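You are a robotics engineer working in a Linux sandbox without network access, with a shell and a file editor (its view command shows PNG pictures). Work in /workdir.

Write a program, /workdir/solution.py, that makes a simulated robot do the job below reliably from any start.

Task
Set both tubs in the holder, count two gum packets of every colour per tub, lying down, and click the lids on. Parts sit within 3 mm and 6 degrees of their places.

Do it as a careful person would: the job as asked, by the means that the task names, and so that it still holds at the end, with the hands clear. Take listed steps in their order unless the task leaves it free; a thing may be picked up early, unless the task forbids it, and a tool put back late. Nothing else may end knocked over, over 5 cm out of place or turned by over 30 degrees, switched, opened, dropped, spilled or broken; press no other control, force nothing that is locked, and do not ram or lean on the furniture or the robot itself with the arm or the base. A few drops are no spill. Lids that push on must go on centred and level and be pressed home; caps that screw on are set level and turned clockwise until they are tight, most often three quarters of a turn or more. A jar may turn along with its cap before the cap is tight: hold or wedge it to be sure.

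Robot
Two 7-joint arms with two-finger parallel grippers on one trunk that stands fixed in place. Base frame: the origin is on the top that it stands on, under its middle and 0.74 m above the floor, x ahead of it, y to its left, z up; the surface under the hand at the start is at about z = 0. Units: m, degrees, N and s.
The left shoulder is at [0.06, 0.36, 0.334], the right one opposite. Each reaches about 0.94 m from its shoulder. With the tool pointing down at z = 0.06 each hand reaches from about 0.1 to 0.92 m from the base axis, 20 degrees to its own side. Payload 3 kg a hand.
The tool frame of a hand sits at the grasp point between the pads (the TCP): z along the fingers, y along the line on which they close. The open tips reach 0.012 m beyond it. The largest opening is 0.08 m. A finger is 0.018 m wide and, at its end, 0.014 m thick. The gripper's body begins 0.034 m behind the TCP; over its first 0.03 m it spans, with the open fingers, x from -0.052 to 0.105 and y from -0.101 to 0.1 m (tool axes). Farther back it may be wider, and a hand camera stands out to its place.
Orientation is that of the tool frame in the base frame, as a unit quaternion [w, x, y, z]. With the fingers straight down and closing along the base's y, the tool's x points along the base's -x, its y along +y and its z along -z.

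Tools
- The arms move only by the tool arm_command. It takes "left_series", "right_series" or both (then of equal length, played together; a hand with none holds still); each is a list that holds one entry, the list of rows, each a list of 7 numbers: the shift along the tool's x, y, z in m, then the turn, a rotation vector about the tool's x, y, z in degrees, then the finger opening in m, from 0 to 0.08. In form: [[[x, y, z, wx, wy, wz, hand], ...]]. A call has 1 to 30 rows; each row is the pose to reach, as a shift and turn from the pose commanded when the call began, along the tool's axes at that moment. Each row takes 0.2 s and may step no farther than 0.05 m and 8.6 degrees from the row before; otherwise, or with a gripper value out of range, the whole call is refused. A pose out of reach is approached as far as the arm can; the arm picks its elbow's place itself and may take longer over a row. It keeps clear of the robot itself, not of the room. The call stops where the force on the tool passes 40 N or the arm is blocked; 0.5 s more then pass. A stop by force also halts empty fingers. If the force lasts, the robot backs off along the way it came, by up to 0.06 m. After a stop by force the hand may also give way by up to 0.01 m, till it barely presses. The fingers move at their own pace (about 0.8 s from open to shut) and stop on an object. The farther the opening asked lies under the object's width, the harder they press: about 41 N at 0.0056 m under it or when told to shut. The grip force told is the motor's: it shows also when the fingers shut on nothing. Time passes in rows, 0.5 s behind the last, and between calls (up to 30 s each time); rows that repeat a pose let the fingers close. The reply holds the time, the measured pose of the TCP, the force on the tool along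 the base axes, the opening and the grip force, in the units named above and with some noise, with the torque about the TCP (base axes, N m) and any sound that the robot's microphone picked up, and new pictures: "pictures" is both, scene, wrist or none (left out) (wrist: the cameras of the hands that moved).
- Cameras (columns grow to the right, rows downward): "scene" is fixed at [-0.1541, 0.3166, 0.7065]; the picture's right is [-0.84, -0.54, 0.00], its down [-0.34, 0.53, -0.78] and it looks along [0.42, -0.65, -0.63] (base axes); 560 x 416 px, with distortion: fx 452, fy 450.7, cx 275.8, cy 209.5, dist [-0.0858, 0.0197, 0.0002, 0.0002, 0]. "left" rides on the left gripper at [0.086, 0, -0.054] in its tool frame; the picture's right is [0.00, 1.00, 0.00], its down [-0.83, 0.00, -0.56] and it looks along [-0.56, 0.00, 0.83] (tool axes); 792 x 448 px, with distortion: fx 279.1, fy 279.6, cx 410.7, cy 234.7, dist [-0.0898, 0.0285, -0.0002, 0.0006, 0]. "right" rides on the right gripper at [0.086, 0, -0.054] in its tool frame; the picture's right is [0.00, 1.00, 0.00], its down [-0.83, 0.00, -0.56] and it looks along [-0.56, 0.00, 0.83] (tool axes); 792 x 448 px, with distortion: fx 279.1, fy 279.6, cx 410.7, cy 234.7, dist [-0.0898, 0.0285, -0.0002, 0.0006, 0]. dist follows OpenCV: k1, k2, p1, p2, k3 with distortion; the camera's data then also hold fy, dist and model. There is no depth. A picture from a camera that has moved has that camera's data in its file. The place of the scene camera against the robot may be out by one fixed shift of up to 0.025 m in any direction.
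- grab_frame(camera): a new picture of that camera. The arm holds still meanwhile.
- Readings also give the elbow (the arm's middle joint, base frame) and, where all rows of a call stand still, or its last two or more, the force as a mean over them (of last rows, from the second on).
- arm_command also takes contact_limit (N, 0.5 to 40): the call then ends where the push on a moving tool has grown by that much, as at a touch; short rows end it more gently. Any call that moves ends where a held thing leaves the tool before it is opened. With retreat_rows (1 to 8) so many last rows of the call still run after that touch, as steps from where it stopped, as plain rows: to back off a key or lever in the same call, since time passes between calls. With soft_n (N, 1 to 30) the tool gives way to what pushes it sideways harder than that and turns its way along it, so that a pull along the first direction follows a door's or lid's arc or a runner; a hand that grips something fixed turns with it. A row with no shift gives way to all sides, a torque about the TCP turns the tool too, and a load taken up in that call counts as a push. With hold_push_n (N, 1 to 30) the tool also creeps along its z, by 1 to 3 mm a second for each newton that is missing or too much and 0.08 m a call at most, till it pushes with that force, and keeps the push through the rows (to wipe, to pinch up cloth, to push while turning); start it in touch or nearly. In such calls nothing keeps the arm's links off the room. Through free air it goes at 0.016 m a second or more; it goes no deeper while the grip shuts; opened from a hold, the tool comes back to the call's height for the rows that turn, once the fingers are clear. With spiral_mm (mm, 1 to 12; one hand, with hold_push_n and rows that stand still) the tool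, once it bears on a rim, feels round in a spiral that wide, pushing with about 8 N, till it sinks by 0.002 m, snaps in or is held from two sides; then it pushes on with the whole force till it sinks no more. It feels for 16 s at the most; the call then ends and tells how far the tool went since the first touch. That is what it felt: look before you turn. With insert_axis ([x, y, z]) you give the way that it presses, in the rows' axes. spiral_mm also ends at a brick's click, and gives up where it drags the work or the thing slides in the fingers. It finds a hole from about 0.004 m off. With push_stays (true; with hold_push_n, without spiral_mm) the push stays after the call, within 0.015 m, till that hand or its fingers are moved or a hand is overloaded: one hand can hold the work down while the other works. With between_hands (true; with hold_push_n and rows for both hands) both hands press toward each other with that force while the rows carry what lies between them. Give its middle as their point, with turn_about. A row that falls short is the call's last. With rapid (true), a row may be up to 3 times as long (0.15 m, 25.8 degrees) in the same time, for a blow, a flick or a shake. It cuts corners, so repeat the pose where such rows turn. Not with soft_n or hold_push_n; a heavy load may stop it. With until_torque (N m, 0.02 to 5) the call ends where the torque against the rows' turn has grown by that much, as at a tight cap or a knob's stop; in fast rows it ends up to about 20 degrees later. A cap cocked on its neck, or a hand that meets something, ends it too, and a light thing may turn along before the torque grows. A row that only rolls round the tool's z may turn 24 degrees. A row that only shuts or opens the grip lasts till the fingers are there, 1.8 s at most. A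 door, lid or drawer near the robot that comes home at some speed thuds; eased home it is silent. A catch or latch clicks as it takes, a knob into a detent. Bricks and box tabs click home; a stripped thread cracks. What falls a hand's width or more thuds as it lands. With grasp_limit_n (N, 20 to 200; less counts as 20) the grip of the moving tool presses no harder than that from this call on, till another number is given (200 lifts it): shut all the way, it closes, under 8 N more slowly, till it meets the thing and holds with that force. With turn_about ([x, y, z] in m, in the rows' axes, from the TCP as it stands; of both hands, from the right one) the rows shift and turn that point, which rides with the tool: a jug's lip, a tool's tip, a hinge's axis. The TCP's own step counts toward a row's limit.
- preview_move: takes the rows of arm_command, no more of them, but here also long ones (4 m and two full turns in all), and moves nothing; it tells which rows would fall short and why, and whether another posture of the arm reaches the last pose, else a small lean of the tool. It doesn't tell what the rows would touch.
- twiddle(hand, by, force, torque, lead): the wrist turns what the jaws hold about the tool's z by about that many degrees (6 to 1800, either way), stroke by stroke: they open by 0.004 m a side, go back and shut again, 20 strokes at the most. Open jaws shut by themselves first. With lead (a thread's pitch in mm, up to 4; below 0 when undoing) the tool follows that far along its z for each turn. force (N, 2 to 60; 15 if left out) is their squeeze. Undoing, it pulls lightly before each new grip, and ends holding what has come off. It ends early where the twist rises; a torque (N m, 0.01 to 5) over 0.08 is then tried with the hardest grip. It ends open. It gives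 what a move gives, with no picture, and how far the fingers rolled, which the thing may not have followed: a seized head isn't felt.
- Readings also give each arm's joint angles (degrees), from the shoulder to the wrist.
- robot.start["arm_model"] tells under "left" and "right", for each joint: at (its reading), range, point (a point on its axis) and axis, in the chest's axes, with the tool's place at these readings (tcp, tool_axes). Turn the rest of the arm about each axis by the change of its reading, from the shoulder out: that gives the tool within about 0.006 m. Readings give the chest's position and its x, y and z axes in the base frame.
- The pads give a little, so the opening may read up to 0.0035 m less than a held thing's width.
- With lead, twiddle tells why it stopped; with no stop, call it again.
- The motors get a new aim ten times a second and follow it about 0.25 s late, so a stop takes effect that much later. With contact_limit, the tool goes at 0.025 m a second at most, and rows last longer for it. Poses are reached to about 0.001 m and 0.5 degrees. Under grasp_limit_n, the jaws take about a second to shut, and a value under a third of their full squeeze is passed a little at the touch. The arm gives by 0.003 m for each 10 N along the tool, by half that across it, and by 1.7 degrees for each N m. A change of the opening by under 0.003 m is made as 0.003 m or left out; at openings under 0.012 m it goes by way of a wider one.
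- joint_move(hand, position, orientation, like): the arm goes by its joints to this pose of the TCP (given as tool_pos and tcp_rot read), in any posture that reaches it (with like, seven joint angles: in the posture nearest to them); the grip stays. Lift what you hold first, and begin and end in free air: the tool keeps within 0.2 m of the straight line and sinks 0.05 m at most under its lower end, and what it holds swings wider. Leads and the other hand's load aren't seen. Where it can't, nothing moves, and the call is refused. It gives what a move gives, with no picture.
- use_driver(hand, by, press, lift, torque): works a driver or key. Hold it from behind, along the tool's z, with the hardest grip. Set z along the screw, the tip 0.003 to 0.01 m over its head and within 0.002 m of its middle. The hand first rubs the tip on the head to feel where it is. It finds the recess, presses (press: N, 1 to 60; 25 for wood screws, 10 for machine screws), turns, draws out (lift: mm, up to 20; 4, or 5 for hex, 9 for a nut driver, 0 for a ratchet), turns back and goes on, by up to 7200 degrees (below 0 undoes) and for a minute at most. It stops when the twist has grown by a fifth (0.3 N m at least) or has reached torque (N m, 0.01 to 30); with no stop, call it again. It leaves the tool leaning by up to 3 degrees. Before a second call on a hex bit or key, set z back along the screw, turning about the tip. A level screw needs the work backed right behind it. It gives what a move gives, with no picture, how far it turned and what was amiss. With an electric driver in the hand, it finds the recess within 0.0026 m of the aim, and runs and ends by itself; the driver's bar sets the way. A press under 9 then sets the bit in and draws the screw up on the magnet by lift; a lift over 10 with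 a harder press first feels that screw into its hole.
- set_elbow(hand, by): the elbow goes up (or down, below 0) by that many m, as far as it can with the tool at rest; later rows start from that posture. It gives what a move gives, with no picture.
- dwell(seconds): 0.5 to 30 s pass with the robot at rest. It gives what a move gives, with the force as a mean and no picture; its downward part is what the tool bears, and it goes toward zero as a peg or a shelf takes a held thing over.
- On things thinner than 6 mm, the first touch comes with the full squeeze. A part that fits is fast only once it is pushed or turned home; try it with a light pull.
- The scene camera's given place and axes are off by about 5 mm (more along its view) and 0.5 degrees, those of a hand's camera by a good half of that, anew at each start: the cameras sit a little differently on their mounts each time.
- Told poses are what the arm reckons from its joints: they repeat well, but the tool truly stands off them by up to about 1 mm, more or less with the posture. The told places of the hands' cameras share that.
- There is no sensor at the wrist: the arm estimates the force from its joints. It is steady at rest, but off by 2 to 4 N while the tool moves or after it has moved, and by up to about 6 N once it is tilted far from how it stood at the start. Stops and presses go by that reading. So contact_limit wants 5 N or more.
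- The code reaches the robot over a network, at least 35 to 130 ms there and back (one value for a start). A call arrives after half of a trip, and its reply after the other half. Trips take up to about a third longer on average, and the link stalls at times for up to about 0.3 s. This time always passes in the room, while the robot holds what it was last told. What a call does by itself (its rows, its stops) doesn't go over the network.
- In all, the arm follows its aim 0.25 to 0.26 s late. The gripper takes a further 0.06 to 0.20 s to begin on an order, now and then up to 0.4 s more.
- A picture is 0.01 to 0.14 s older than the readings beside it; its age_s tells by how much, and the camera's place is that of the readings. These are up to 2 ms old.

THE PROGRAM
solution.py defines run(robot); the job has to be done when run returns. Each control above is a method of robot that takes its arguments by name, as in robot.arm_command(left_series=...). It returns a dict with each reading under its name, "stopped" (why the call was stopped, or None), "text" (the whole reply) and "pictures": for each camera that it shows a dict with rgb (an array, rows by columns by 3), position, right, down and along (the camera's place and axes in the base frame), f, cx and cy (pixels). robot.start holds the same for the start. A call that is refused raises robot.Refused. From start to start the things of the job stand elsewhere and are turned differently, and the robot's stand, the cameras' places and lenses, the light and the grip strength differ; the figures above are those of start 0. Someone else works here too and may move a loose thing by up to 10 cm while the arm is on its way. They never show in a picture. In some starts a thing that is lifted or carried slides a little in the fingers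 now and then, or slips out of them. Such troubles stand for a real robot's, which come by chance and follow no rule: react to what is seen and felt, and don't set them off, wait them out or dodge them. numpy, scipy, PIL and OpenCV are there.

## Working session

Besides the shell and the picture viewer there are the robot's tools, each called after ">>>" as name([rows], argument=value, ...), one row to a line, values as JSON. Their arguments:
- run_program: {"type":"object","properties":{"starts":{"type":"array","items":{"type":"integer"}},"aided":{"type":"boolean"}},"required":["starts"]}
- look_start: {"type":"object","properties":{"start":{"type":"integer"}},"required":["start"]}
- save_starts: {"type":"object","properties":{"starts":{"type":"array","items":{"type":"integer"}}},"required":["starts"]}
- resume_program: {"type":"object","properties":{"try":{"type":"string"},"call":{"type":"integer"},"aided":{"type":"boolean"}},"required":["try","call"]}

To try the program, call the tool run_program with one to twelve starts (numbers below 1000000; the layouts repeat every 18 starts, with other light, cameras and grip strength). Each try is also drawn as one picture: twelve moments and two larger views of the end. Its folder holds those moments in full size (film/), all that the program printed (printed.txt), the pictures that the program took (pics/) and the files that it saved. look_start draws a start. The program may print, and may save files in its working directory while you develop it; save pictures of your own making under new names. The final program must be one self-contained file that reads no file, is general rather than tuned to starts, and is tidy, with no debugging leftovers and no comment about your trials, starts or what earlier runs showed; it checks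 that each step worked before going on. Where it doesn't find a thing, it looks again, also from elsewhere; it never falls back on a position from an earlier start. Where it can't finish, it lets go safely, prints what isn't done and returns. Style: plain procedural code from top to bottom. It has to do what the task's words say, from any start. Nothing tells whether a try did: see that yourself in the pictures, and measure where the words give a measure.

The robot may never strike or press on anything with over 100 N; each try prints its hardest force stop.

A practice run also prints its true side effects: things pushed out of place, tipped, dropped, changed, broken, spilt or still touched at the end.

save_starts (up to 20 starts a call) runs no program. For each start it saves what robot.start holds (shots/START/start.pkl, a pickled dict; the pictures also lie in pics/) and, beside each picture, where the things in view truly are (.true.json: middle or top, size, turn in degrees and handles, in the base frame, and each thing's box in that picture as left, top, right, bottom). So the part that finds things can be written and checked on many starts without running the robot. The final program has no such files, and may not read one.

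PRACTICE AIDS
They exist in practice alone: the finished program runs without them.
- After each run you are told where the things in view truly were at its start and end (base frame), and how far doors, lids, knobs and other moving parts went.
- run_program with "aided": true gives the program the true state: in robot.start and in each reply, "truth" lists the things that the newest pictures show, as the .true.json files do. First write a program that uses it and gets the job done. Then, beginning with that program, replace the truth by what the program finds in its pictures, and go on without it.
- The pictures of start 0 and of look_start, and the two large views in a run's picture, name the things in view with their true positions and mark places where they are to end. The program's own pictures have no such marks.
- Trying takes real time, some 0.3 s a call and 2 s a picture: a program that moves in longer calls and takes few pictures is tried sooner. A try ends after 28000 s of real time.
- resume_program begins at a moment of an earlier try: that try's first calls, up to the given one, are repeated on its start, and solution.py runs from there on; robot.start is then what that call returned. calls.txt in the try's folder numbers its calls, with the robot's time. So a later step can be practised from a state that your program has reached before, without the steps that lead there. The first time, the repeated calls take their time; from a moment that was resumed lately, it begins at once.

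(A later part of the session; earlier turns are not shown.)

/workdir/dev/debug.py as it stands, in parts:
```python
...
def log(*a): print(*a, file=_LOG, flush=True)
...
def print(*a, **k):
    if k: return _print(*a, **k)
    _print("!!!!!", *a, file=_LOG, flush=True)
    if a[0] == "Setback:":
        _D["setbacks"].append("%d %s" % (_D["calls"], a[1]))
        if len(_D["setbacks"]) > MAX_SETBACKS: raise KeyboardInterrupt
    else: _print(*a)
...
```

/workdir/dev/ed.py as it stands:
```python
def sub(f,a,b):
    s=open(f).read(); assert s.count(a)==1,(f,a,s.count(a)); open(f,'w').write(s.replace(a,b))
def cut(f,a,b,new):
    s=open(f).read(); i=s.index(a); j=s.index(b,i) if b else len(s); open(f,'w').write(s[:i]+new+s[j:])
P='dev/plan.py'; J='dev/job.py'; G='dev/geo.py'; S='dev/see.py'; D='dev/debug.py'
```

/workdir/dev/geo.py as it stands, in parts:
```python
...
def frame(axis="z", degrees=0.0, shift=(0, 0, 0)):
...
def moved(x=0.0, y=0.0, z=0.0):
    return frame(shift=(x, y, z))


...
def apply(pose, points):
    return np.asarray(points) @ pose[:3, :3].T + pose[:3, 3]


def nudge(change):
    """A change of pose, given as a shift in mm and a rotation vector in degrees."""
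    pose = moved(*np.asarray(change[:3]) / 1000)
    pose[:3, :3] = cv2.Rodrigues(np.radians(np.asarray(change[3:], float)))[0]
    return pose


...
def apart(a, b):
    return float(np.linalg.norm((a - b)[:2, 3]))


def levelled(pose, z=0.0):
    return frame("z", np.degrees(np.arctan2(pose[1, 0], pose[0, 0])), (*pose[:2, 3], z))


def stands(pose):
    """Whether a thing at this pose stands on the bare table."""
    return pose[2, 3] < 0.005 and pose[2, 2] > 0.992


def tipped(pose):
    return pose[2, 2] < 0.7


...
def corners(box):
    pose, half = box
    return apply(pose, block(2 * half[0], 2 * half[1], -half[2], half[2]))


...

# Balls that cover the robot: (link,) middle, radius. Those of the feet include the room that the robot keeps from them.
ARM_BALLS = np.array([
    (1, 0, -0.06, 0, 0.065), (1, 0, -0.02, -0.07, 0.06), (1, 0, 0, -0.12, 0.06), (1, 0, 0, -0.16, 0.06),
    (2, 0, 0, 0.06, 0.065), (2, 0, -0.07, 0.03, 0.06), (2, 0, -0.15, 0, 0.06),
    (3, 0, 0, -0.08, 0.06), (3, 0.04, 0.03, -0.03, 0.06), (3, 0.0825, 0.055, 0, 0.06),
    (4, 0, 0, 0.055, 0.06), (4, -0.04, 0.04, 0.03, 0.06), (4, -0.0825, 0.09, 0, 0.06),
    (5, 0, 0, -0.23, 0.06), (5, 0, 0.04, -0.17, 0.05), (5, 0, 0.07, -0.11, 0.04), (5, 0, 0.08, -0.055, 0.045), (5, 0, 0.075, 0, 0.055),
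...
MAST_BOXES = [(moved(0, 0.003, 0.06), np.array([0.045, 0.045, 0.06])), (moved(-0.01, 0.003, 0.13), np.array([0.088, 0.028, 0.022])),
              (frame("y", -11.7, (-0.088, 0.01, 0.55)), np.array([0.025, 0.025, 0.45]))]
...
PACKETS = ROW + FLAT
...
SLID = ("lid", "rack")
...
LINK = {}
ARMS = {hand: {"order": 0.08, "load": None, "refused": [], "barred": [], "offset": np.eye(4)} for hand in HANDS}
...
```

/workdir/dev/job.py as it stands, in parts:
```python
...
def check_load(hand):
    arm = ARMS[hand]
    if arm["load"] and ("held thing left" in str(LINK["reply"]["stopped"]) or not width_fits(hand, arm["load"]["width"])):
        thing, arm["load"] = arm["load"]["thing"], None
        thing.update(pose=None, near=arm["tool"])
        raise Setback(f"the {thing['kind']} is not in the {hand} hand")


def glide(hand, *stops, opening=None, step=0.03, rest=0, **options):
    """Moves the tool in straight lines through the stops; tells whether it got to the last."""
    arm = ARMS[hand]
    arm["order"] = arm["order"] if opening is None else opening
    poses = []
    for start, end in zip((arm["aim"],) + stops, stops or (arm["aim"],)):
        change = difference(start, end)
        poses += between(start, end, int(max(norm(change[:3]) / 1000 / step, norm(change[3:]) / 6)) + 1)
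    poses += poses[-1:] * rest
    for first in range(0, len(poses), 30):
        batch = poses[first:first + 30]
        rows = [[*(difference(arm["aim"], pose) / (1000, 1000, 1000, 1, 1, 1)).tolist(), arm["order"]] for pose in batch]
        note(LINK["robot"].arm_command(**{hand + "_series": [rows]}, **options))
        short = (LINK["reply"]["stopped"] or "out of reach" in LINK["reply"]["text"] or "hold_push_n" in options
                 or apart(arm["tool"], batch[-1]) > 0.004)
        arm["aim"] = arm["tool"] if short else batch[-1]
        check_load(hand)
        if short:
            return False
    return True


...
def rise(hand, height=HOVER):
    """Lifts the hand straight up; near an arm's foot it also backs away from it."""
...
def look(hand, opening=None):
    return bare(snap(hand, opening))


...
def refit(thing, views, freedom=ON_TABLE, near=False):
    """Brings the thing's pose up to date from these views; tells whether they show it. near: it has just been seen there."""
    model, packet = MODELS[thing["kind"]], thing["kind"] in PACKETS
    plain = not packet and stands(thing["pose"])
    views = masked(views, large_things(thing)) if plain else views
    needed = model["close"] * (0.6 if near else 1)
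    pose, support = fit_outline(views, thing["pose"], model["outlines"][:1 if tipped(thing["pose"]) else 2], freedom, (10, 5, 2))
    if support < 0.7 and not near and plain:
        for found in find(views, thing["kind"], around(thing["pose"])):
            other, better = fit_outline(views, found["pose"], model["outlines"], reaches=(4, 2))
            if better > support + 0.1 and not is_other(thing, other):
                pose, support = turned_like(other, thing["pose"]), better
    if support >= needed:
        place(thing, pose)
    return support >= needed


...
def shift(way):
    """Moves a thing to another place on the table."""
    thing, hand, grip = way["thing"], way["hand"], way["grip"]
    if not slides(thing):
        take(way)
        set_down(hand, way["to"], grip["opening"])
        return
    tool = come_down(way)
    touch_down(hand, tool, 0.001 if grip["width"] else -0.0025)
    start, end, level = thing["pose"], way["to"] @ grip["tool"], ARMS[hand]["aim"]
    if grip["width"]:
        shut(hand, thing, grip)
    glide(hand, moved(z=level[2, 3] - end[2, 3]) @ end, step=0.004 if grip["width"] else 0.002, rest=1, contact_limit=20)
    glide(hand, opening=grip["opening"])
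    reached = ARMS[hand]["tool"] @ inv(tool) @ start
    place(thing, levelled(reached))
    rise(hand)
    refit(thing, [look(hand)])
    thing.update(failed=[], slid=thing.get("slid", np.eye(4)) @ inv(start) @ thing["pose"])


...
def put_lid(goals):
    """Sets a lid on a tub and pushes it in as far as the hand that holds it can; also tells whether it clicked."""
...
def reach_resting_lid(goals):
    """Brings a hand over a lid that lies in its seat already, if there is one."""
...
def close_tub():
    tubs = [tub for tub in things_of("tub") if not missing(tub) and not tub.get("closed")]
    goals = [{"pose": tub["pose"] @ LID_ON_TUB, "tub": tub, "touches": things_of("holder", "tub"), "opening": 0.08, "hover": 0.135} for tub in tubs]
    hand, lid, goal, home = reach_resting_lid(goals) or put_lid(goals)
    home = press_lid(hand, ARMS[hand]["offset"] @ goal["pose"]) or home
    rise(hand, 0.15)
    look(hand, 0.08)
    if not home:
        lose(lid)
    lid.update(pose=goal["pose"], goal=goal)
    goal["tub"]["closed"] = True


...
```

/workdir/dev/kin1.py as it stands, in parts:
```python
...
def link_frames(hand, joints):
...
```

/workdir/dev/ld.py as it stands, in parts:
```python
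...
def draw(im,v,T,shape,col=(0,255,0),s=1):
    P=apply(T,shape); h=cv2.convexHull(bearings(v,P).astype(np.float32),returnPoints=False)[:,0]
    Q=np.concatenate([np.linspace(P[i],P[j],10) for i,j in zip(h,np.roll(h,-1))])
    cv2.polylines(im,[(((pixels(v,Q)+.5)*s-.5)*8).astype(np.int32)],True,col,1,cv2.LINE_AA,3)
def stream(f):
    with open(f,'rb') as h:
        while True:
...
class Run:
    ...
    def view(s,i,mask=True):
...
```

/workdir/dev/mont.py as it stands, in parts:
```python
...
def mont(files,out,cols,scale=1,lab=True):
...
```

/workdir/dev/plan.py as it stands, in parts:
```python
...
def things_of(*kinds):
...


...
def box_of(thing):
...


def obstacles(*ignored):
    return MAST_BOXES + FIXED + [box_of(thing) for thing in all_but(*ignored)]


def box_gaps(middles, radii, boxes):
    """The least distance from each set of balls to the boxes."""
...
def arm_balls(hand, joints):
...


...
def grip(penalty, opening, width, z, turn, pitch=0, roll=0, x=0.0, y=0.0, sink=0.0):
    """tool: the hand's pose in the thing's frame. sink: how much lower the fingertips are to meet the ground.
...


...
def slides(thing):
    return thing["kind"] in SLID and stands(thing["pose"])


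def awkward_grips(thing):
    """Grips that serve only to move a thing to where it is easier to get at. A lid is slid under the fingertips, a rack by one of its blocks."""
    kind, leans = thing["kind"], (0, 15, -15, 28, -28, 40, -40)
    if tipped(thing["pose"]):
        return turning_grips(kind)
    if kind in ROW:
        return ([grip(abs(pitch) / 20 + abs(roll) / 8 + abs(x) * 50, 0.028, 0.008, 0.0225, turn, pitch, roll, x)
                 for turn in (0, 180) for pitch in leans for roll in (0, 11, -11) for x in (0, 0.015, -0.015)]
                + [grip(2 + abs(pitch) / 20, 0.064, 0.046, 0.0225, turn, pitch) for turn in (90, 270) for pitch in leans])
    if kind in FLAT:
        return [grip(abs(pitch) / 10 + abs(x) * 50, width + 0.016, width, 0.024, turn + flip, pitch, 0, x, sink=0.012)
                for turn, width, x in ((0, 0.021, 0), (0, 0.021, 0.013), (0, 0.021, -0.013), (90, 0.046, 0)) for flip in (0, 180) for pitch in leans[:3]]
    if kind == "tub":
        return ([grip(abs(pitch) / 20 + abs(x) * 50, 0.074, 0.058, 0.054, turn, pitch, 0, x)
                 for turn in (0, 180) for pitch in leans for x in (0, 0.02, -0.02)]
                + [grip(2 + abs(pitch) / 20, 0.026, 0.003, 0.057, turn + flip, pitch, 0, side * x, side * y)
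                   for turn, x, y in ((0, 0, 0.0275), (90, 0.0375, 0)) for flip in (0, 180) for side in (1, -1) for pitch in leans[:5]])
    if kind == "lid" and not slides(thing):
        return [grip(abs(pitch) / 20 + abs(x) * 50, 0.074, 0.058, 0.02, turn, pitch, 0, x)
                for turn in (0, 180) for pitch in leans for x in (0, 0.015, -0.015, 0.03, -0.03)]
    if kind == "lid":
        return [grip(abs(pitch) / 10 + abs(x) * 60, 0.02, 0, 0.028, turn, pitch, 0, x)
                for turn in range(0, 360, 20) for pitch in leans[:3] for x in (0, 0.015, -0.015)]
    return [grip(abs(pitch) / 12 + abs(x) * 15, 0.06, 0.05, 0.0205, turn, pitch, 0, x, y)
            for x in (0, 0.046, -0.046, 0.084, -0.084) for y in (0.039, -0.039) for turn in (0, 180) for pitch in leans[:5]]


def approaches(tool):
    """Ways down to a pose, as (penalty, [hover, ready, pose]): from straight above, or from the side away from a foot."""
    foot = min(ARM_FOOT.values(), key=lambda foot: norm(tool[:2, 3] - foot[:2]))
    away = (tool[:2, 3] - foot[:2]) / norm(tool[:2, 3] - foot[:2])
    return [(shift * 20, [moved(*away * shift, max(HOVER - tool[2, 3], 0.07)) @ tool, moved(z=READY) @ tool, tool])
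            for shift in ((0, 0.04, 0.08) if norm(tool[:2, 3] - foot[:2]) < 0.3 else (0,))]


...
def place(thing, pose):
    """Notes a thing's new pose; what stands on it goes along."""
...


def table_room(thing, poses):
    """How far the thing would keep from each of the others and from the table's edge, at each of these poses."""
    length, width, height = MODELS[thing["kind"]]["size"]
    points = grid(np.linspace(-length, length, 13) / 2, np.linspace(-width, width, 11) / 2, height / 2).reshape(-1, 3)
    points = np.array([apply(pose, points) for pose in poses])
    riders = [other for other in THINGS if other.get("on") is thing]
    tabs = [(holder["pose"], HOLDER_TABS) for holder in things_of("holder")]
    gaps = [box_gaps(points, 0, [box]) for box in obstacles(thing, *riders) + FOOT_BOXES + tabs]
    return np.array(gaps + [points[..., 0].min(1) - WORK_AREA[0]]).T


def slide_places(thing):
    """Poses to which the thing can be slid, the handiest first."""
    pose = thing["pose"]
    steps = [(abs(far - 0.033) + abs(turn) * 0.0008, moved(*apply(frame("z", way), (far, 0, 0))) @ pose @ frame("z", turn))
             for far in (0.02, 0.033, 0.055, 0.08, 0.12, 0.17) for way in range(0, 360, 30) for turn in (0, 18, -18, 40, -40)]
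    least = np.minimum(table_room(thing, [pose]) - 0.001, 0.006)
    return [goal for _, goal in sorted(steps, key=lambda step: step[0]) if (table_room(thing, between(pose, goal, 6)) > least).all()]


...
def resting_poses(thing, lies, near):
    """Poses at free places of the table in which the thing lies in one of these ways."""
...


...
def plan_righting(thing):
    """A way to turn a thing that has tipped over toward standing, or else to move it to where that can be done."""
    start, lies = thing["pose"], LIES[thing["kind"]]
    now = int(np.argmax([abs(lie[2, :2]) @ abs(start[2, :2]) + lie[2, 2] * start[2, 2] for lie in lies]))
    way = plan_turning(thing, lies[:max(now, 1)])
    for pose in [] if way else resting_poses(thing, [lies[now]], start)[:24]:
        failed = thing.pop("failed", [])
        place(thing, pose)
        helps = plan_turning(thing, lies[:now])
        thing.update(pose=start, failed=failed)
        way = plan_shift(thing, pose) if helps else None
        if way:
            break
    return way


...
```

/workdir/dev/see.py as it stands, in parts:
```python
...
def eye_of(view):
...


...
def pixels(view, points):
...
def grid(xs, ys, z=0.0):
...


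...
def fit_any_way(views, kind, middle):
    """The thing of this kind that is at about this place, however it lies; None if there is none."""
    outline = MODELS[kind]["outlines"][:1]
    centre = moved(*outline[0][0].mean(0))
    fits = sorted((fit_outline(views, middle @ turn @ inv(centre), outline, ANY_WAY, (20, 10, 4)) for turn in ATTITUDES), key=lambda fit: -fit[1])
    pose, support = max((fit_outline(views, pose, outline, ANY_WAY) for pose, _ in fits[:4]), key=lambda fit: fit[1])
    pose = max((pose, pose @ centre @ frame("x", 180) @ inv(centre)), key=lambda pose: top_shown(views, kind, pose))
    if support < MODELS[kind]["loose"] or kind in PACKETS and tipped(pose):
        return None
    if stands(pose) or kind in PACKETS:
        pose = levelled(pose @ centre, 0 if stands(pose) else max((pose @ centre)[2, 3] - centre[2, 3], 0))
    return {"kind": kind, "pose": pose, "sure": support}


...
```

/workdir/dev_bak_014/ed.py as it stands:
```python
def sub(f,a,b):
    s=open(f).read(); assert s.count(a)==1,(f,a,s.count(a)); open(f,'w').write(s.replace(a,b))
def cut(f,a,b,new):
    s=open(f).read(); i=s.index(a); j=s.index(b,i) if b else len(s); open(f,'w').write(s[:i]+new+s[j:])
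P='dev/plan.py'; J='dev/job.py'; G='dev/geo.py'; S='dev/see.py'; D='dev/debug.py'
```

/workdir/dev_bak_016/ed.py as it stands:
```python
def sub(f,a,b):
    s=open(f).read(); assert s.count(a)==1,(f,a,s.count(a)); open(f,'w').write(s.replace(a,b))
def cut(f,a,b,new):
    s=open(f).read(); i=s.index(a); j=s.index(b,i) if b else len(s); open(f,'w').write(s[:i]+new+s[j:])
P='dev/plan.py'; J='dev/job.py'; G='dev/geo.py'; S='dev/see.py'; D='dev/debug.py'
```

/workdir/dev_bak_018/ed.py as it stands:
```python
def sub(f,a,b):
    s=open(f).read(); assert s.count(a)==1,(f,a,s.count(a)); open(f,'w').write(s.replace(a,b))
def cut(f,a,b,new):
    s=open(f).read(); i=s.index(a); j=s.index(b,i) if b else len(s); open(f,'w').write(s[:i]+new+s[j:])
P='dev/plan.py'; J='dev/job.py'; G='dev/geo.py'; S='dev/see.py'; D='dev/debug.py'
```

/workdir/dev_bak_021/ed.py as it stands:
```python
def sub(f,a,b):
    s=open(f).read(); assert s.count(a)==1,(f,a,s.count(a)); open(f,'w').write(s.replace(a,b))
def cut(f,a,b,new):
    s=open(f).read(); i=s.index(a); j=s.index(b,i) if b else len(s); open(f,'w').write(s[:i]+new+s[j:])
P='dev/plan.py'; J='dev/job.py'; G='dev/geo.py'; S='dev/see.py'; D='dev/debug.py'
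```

View /workdir/runs/022_start191/film.png

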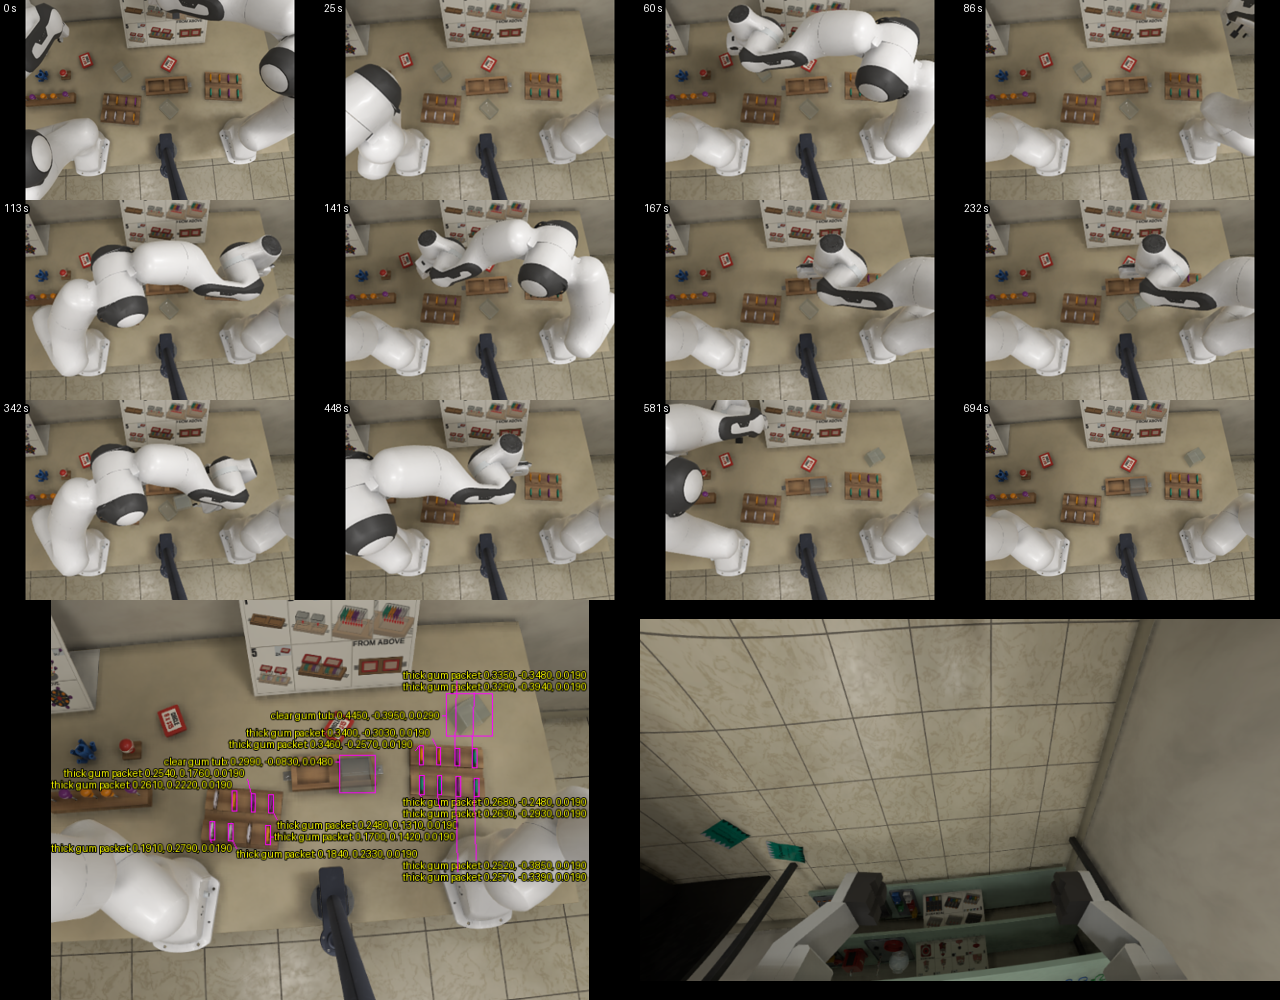

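```bash
cd /workdir && grep -l "leant" runs/*/log.txt; python3 - <<'E'
exec(open('dev/ld.py').read())
import re
out=[]
for f in sorted(glob.glob('runs/0[12]*/log.txt')):
    Q={'l':[],'r':[]}
    for line in open(f):
        m=re.match(r'(\d+) t\d+ \S+ \S+ ([lr]) .*?op \S+ (\[[^\]]*\])',line)
        if m: Q[m[2]].append((int(m[1]),*eval(m[3])))
    for h in Q:
        if not Q[h]: continue
        q=np.array(Q[h],float); B=arm_balls({'l':'left','r':'right'}[h],q[:,1:])
        g=np.array([box_gaps(B[:,[k]],ARM_BALLS[[k],4],MAST_BOXES[2:]) for k in range(5,23)])
        i=np.unravel_index(g.argmin(),g.shape); out.append((g.min(),f[5:-8],h,int(q[i[1],0]),i[0]+5,B[i[1],i[0]+5].round(3)))
for o in sorted(out,key=lambda o:o[0])[:25]: print('%.3f'%o[0],*o[1:])
E
```

```text
runs/022_start191/log.txt
-0.014 022_start191 l 136 10 [0.002 0.054 0.447]
0.001 022_start190 l 418 12 [-0.     0.061  0.522]
0.011 014_start111 r 64 17 [0.053 0.068 0.275]
0.015 020_start165 r 160 17 [0.067 0.052 0.259]
0.015 018_start147 r 115 17 [0.067 0.035 0.271]
0.016 021_start183 r 76 17 [0.07  0.035 0.259]
0.016 022_start183 r 76 17 [0.07  0.035 0.259]
0.018 016_start140 r 309 8 [ 0.042 -0.071  0.312]
0.018 018_start160 r 162 17 [0.069 0.047 0.274]
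0.019 014_start108 r 156 9 [ 0.001 -0.076  0.493]
0.019 018_start152 r 36 9 [-0.026 -0.09   0.505]
0.019 014_start113 r 524 17 [0.073 0.021 0.261]
0.019 014_start115 r 182 9 [-0.007 -0.081  0.499]
0.020 016_start141 r 164 17 [0.072 0.066 0.241]
0.022 016_start134 r 390 15 [ 0.022 -0.063  0.332]
0.023 014_start110 r 184 9 [ 0.004 -0.078  0.498]
0.023 021_start187 r 36 9 [-0.028 -0.094  0.511]
0.023 022_start187 r 36 9 [-0.028 -0.094  0.511]
0.024 020_start167 r 789 17 [ 0.06  -0.009  0.348]
0.025 014_start116 r 206 9 [ 0.011 -0.074  0.494]
0.026 018_start159 r 340 17 [0.083 0.028 0.244]
0.027 016_start139 r 416 8 [ 0.052 -0.07   0.331]
0.027 014_start114 r 733 9 [ 0.004 -0.081  0.504]
0.028 014_start109 r 229 15 [-0.006 -0.074  0.443]
0.031 018_start149 r 536 17 [0.09  0.031 0.24 ]
```

```bash
cd /workdir && python3 - <<'E'
exec(open('dev/ld.py').read())
R=Run('022_start191')
print({k:np.round(v['position'],3) for k,v in R.rec[0][2]['pictures'].items()})
for i in (135,136,137,180,181,182,183,184,185,186,187,188,199,200,201):
    r=R.rec[i][2]; q=np.array(r['left_joint angles']); B=arm_balls('left',q)[0]; F=link_frames('left',q)
    print(i,bool(r['stopped']),'elbow',r['left_elbow'],F[4][0,:3,3].round(3),'ax',F[4][0,:3,2].round(2),'b10',B[10].round(3),'b13',B[13].round(3),'wrist',B[18].round(3), [k for k in r if 'leant' in k])
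for s in glob.glob('runs/022*'):
    r=next(stream(s+'/rec.pkl'))[2]; print(s,np.round(r['pictures']['scene']['position'],3))
r=R.rec[0][2]; cv2.imwrite('v/a.png',cv2.imdecode(r['pictures']['scene']['rgb'],1)[:,:,::-1])
E
```

```text
{'scene': array([-0.002,  0.037,  1.05 ]), 'right': array([ 0.486, -0.064,  0.35 ]), 'left': array([0.358, 0.43 , 0.372])}
135 False elbow [0.0769, 0.0959, 0.5249] [0.077 0.096 0.525] ax [-0.82 -0.37 -0.44] b10 [0.032 0.075 0.501] b13 [ 0.172 -0.032  0.452] wrist [ 0.301 -0.116  0.281] []
136 True elbow [0.0461, 0.0678, 0.48] [0.045 0.068 0.48 ] ax [-0.77 -0.25 -0.58] b10 [0.003 0.054 0.448] b13 [ 0.145 -0.051  0.4  ] wrist [ 0.291 -0.115  0.234] []
137 False elbow [0.045, 0.0681, 0.4801] [0.046 0.068 0.48 ] ax [-0.77 -0.25 -0.59] b10 [0.003 0.054 0.448] b13 [ 0.146 -0.05   0.4  ] wrist [ 0.292 -0.113  0.234] []
180 False elbow [0.1121, 0.123, 0.552] [0.113 0.123 0.552] ax [-0.79 -0.5  -0.35] b10 [0.069 0.095 0.533] b13 [ 0.218 -0.005  0.495] wrist [ 0.35  -0.102  0.334] []
181 False elbow [0.1081, 0.054, 0.4371] [0.107 0.054 0.437] ax [-0.72 -0.32 -0.62] b10 [0.068 0.036 0.403] b13 [ 0.223 -0.049  0.356] wrist [ 0.38  -0.088  0.193] []
182 True elbow [0.1079, 0.0501, 0.425] [0.108 0.05  0.425] ax [-0.71 -0.3  -0.63] b10 [0.069 0.034 0.39 ] b13 [ 0.224 -0.051  0.342] wrist [ 0.382 -0.086  0.179] ['the left forearm leant on something, up to 36 N']
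183 False elbow [0.1071, 0.0559, 0.4429] [0.107 0.056 0.443] ax [-0.71 -0.33 -0.62] b10 [0.068 0.037 0.409] b13 [ 0.224 -0.047  0.363] wrist [ 0.382 -0.086  0.201] ['the left forearm leant on something, up to 6 N']
184 False elbow [0.114, 0.048, 0.413] [0.114 0.048 0.413] ax [-0.69 -0.29 -0.66] b10 [0.076 0.032 0.377] b13 [ 0.225 -0.07   0.348] wrist [ 0.39  -0.134  0.202] []
185 True elbow [0.117, 0.043, 0.3868] [0.117 0.043 0.387] ax [-0.68 -0.24 -0.69] b10 [0.079 0.03  0.349] b13 [ 0.226 -0.075  0.318] wrist [ 0.394 -0.135  0.173] ['the left forearm leant on something, up to 27 N']
186 False elbow [0.1151, 0.049, 0.4189] [0.115 0.049 0.418] ax [-0.69 -0.3  -0.66] b10 [0.077 0.033 0.382] b13 [ 0.226 -0.069  0.355] wrist [ 0.392 -0.135  0.21 ] ['the left forearm leant on something, up to 9 N']
187 False elbow [0.113, 0.0471, 0.4119] [0.113 0.047 0.412] ax [-0.69 -0.28 -0.67] b10 [0.075 0.032 0.375] b13 [ 0.224 -0.071  0.347] wrist [ 0.39  -0.136  0.202] []
188 True elbow [0.116, 0.042, 0.3852] [0.116 0.042 0.385] ax [-0.68 -0.23 -0.7 ] b10 [0.079 0.03  0.346] b13 [ 0.226 -0.075  0.317] wrist [ 0.395 -0.135  0.172] ['the left forearm leant on something, up to 26 N']
199 False elbow [0.114, 0.0409, 0.375] [0.114 0.041 0.375] ax [-0.65 -0.2  -0.73] b10 [0.079 0.029 0.335] b13 [ 0.226 -0.076  0.309] wrist [ 0.401 -0.134  0.171] ['the left forearm leant on something, up to 36 N']
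200 True elbow [0.114, 0.0409, 0.375] [0.114 0.041 0.375] ax [-0.65 -0.2  -0.74] b10 [0.079 0.029 0.334] b13 [ 0.226 -0.076  0.309] wrist [ 0.401 -0.135  0.171] ['the left forearm leant on something, up to 42 N']
201 True elbow [0.114, 0.0399, 0.3699] [0.114 0.04  0.37 ] ax [-0.64 -0.19 -0.75] b10 [0.079 0.029 0.329] b13 [ 0.226 -0.078  0.305] wrist [ 0.403 -0.136  0.17 ] ['the left forearm leant on something, up to 46 N']
runs/022_start190 [0.016 0.107 1.053]
runs/022_start185 [0.087 0.633 0.708]
runs/022_start186 [-0.215  0.365  0.724]
runs/022_start188 [-0.106 -1.259  0.352]
runs/022_start183 [-0.243  1.176  0.862]
runs/022_start191 [-0.002  0.037  1.05 ]
runs/022_start182 [ 0.087 -0.708  0.682]
runs/022_start184 [-0.269 -1.117  1.383]
runs/022_start180 [ 0.068 -0.91   0.953]
runs/022_start181 [-0.355 -1.096  1.194]
runs/022_start189 [ 0.13  -0.086  1.06 ]
runs/022_start187 [0.07  0.035 0.916]
```

```bash
cd /workdir && dev/lg 022_start191 133 138 260; dev/lg 022_start190 416 420 260; python3 - <<'E'
exec(open('dev/ld.py').read())
R=Run('022_start191')
P=np.array([(-0.03,0.01,0.3),(-0.04,0.01,0.38)])
best=[]
for i,m in R.meta.items():
    v=R.view(i,False); px=pixels(v,P); loc=apply(inv(eye_of(v)),P)
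    if (loc[:,2]>0.05).all() and (px[0]>0).all() and (px[0]<(792,448)).all(): best.append(i)
print(best)
ims=[]
for i in best[:4]:
    v=R.view(i,False); im=v['rgb'][:,:,::-1].copy()
    for b in MAST_BOXES: draw(im,v,np.eye(4),corners(b))
    ims.append(im)
if ims: mont(ims,'v/a.png',2)
E
```

```text
133 t354 hop<travel joint l [0.3599, -0.1589, 0.2453] F [0.0, 1.0, -1.3] op 0.0658 [84, 24, -17, 101, -26, 74, 45] like-off 1  
134 t356 hop<travel joint l [0.4249, -0.2004, 0.1398] F [-2.4, 3.3, -1.9] op 0.0658 [98, 39, -40, 112, -44, 25, 107] like-off 1  
135 t357 set_down<shift l [0.4261, -0.1995, 0.1143] F [-1.3, 1.7, -1.2] op 0.0658 [98, 42, -40, 111, -45, 23, 110]   
136 t360 lower<set_down l [0.4257, -0.2002, 0.0752] F [-2.6, 1.8, -0.7] op 0.0658 [105, 53, -47, 110, -28, 16, 102]  STOP r15 touch 
137 t362 let_go<set_down l [0.4259, -0.1995, 0.0753] F [-0.4, 1.6, -0.7] op 0.0798 [105, 53, -47, 111, -28, 16, 102]   
138 t363 rise<set_down l [0.426, -0.1988, 0.1401] F [-0.7, 1.4, -2.7] op 0.0798 [107, 44, -50, 113, -29, 21, 98]   
===== find_again
416 t1213 come_down<take l [0.1849, -0.1004, 0.0994] F [0.7, -2.4, 0.3] op 0.0797 [131, 22, -50, 143, -34, 23, 114]   
417 t1214 snap<come_down l [0.1846, -0.1004, 0.0996] F [0.7, -2.3, 0.0] op 0.0797 [131, 22, -50, 143, -34, 23, 114]   
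     refit tub True [0.62] (0.2376 -0.1017 0.0383 y130.6) moved 0.5 err[1.6 -0.1 -0.3 mm -47.4 deg tilt 90] 0.0s
418 t1216 take<shift l [0.1831, -0.1013, 0.0657] F [-0.7, -3.1, 0.2] op 0.0797 [131, 30, -48, 142, -26, 17, 110]   
419 t1218 shut<take l [0.1831, -0.1013, 0.0657] F [-0.5, -3.2, 0.2] op 0.0578 [131, 30, -48, 142, -26, 17, 110]   
420 t1219 take<shift l [0.1832, -0.1013, 0.0778] F [-0.1, -2.5, -0.2] op 0.0578 [134, 28, -51, 142, -24, 18, 109]   
[]
```

```bash
cd /workdir && python3 - <<'E'
exec(open('dev/ld.py').read())
import re
out=[];out2=[]
for f in sorted(glob.glob('runs/0[12]*/log.txt')):
    Q={'l':[],'r':[]}
    for line in open(f):
        m=re.match(r'(\d+) t\d+ \S+ \S+ ([lr]) .*?op \S+ (\[[^\]]*\])',line)
        if m: Q[m[2]].append((int(m[1]),*eval(m[3])))
    for h in Q:
        if not Q[h]: continue
        q=np.array(Q[h],float); B=arm_balls({'l':'left','r':'right'}[h],q[:,1:])
        g=norm(B[:,7:14]-(0,0,0.334),axis=2); i=np.unravel_index(g.argmin(),g.shape); out.append((g.min(),f[5:-8],h,int(q[i[0],0]),i[1]+7,B[i[0],i[1]+7].round(3)))
        i=B[:,18,2].argmin(); out2.append((B[i,18,2],f[5:-8],h,int(q[i,0]),B[i,18].round(3)))
for o in sorted(out,key=lambda o:o[0])[:10]: print('%.3f'%o[0],*o[1:])
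for o in sorted(out2,key=lambda o:o[0])[:8]: print('%.3f'%o[0],*o[1:])
E
```

```text
0.082 022_start191 l 199 10 [0.076 0.029 0.335]
0.085 016_start140 r 309 8 [ 0.042 -0.071  0.312]
0.087 016_start139 r 416 8 [ 0.052 -0.07   0.331]
0.106 022_start190 l 303 10 [0.079 0.035 0.396]
0.119 016_start135 l 554 10 [0.111 0.034 0.359]
0.122 016_start137 l 307 10 [0.117 0.034 0.344]
0.127 021_start187 l 442 10 [0.086 0.041 0.418]
0.128 016_start132 l 156 10 [0.12  0.035 0.363]
0.129 016_start140 l 397 10 [0.123 0.035 0.348]
0.129 014_start108 r 209 8 [ 0.092 -0.076  0.383]
0.135 022_start190 l 196 [ 0.377 -0.174  0.135]
0.157 022_start188 r 366 [ 0.194 -0.612  0.157]
0.161 022_start187 l 276 [ 0.367 -0.191  0.161]
0.165 021_start187 l 436 [ 0.29  -0.117  0.165]
0.165 022_start187 r 164 [ 0.246 -0.566  0.165]
0.166 022_start191 l 191 [ 0.396 -0.133  0.166]
0.177 022_start181 l 171 [0.418 0.254 0.177]
0.200 022_start181 r 194 [0.448 0.23  0.2  ]
```

```bash
cd /workdir && cp -r dev dev_bak_022 && python3 - <<'E'
exec(open('dev/ed.py').read())
cut(G,'def stands(pose):','def tipped(pose):','')
sub(G,'(4, 0, 0, 0.055, 0.06)','(4, 0, 0, 0.055, 0.09)')
sub(G,'''# Balls that cover the robot: (link,) middle, radius. Those of the feet include the room that the robot keeps from them.''','''# Balls that cover the robot: (link,) middle, radius. Those of the elbow and of the feet include the room that is needed round them.''')
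sub(S,'''    if stands(pose) or kind in PACKETS:
        pose = levelled(pose @ centre, 0 if stands(pose) else max((pose @ centre)[2, 3] - centre[2, 3], 0))
    return {"kind": kind, "pose": pose, "sure": support}
''','''    thing = {"kind": kind, "pose": pose, "sure": support}
    if lies_flat(thing):
        settle(thing)
    elif kind in PACKETS:
        thing["pose"] = levelled(pose @ centre, max((pose @ centre)[2, 3] - centre[2, 3], 0))
    return thing
''')
sub(P,'''def obstacles(*ignored):''','''def lies_flat(thing):
    """Whether the thing rests on the bare table with one of its sides."""
    middle, half = box_of(thing)
    axis = abs(middle[2, :3]).argmax()
    return abs(middle[2, axis]) > 0.99 and middle[2, 3] < half[axis] + 0.005


def settle(thing):
    """Makes the pose of a thing that lies flat exact in height and tilt."""
    middle, half = box_of(thing)
    up = middle[2, :3].round()
    lean = np.degrees(np.cross(up, middle[2, :3]))
    place(thing, moved(z=half @ abs(up) - middle[2, 3]) @ middle @ nudge(np.r_[0, 0, 0, lean]) @ moved(z=-half[2]))


def obstacles(*ignored):''')
sub(P,'''    return thing["kind"] in SLID and stands(thing["pose"])
''','''    return (thing["kind"] in SLID or tipped(thing["pose"])) and lies_flat(thing)
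''')
sub(P,'''    """Grips that serve only to move a thing to where it is easier to get at. A lid is slid under the fingertips, a rack by one of its blocks."""
    kind, leans = thing["kind"], (0, 15, -15, 28, -28, 40, -40)
''','''    """Grips that serve only to move a thing to where it is easier to get at. A rack is slid by one of its blocks, other things under the fingertips."""
    kind, leans = thing["kind"], (0, 15, -15, 28, -28, 40, -40)
    if kind == "rack":
        return [grip(abs(pitch) / 12 + abs(x) * 15, 0.06, 0.05, 0.0205, turn, pitch, 0, x, y)
                for x in (0, 0.046, -0.046, 0.084, -0.084) for y in (0.039, -0.039) for turn in (0, 180) for pitch in leans[:5]]
    if slides(thing):
        middle = box_of(thing)[0]
        top = inv(thing["pose"]) @ levelled(middle, 2 * middle[2, 3])
        tips = [grip(abs(pitch) / 10 + abs(x) * 60, 0.02, 0, 0.012, turn, pitch, 0, x)
                for turn in range(0, 360, 20) for pitch in leans[:3] for x in (0, 0.015, -0.015)]
        return [{**tip, "tool": top @ tip["tool"]} for tip in tips]
''')
cut(P,'''    if kind == "lid" and not slides(thing):''','def approaches(tool):','''    return [grip(abs(pitch) / 20 + abs(x) * 50, 0.074, 0.058, 0.02, turn, pitch, 0, x)
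            for turn in (0, 180) for pitch in leans for x in (0, 0.015, -0.015, 0.03, -0.03)]


''')
sub(P,'''    points = grid(np.linspace(-length, length, 13) / 2, np.linspace(-width, width, 11) / 2, height / 2).reshape(-1, 3)
    points = np.array([apply(pose, points) for pose in poses])
''','''    levels = (0, height / 2, height) if tipped(poses[0]) else (height / 2,)
    points = np.concatenate([grid(np.linspace(-length, length, 13) / 2, np.linspace(-width, width, 11) / 2, z).reshape(-1, 3) for z in levels])
    points = np.array([apply(pose, points) for pose in poses])
''')
sub(P,'''    pose = thing["pose"]
    steps = [(abs(far - 0.033) + abs(turn) * 0.0008, moved(*apply(frame("z", way), (far, 0, 0))) @ pose @ frame("z", turn))
''','''    pose, middle = thing["pose"], box_of(thing)[0][:3, 3]
    steps = [(abs(far - 0.033) + abs(turn) * 0.0008, frame("z", turn, middle + apply(frame("z", way), (far, 0, 0))) @ moved(*-middle) @ pose)
''')
sub(P,'''    for pose in [] if way else resting_poses(thing, [lies[now]], start)[:24]:
''','''    for pose in [] if way else slide_places(thing)[::3] if slides(thing) else resting_poses(thing, [lies[now]], start)[:24]:
''')
sub(J,'''plain = not packet and stands(thing["pose"])''','''plain = not packet and lies_flat(thing) and not tipped(thing["pose"])''')
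sub(J,'''    reached = ARMS[hand]["tool"] @ inv(tool) @ start
    place(thing, levelled(reached))
    rise(hand)
    refit(thing, [look(hand)])
    thing.update(failed=[], slid=thing.get("slid", np.eye(4)) @ inv(start) @ thing["pose"])
''','''    place(thing, ARMS[hand]["tool"] @ inv(tool) @ start)
    settle(thing)
    rise(hand)
    refit(thing, [look(hand)])
    thing["slid"] = thing.get("slid", np.eye(4)) @ inv(start) @ thing["pose"]
    if apart(thing["pose"], way["to"]) < 0.01:
        thing["failed"] = []
''')
sub(J,'''        arm["aim"] = arm["tool"] if short else batch[-1]
        check_load(hand)
''','''        arm["aim"] = arm["tool"] if short else batch[-1]
        if "blocked" in str(LINK["reply"]["stopped"]):
            arm["barred"].append(arm["joints"])
        check_load(hand)
''')
sub(J,'''    hand, lid, goal, home = reach_resting_lid(goals) or put_lid(goals)
''','''    covered = [goal for goal in goals for lid in things_of("lid") if apart(lid["pose"], goal["pose"]) < 0.02]
    hand, lid, goal, home = reach_resting_lid(goals) or put_lid(covered or goals)
''')
E
grep -n "stands" dev/{geo,see,plan,job}.py | grep -v '"""'; cat dev/t35.py; grep -h -o "STOP.*blocked[^;]*" runs/0*/log.txt | sed -E 's/row [0-9]+//' | sort | uniq -c
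```

```text
exec(open('/workdir/dev/t30.py').read().split("if __name__")[0].replace("def lumps(","def lumps0("))
want={('180',82),('180',132),('181',77),('181',249),('184',111),('188',138),('191',102),('191',128),('191',203),('185',103),('186',216),('187',197),('189',103),('190',159),('184',157),('183',278)}
cache=pickle.load(open('v/c.pkl','rb')) if os.path.exists('v/c.pkl') else {}
for pat in sys.argv[1:]:
  for R,g,kind,things in cases(pat):
    key=(R.dir[-3:],g[0])
    if key not in want: continue
    thing={'kind':kind,'pose':None}; THINGS[:]=things+[thing]; FIXED[:]=R.meta[g[0]]['fixed']
    for t in things: t.pop('on',None)
    if key not in cache:
        views=[R.view(i) for i in g]; close_views=lambda *a: views
        cache[key]=make_out(thing,near_of(R,g)); old=pickle.load(open('v/c.pkl','rb')) if os.path.exists('v/c.pkl') else {}; pickle.dump({**old,**cache},open('v/c.pkl','wb'))
    thing.update(cache[key])
    for h in HANDS: ARMS[h].update(joints=PARKED.copy(),tool=link_frames(h,PARKED)[-1][0],opening=0.08)
    holder,=things_of('holder')
    if kind=='tub': goals=[{"pose": holder["pose"] @ POCKETS[k], "touches": [holder], "opening": 0.08, "hover": 0.15} for k in (0,1) if not any(t is not thing and apart(t['pose'],holder["pose"] @ POCKETS[k])<0.01 for t in things_of('tub'))]
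    else: goals=[{"pose": t["pose"] @ LID_ON_TUB, "touches": things_of("holder","tub"), "opening": 0.08, "hover": 0.135} for t in things_of('tub')]
    print('---',key,kind,thing['pose'][:3,3],thing['pose'][2,:3].round(2),flush=True)
    for k in range(5):
        t=time.time(); way=plan_delivery([thing],goals,EASY)
        if way: print('   deliver',way['name'],round(way['cost'],1)); break
        way=plan_easing(thing,goals)
        if not way: print('   NO EASING %.0fs'%(time.time()-t), (lambda w: w and w['name'])(plan_delivery([thing],goals,HARD))); break
        to=way['to']; a=thing['pose']@way['grip']['tool']; b=to@way['grip']['tool']
        put=plan_put(way['hand'],thing,way['grip']['hold'],on_table(to,way['grip']['opening']))
        b=to@frame('z',put['turn'])@way['grip']['tool']
        ARMS[way['hand']].update(joints=way['joints'],load={'thing':thing,'hold':way['grip']['hold']}); keep=thing['pose']; thing['pose']=None
        route=plan_route(way['hand'],put['joints']); ARMS[way['hand']].update(joints=PARKED.copy(),load=None); thing['pose']=keep
        r0=plan_route(way['hand'],way['joints'])
        print('   ease',way['name'],round(way['cost'],1),'lean %.0f -> %.0f'%tuple(np.degrees(np.arccos(-np.array([a[2,2],b[2,2]])))*np.sign([a[2,0],b[2,0]])),'to',to[:3,3],to[2,:3].round(2),'put %.1f'%put['cost'],'routes',r0 and len(r0),route and len(route),'%.0fs'%(time.time()-t),flush=True)
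        if kind=='lid' and 0.2<to[2,2]<0.7: to=levelled(to)
        place(thing,to)
      8 STOP stopped in  (left hand): the arm was blocked (forearm on something outside)
```

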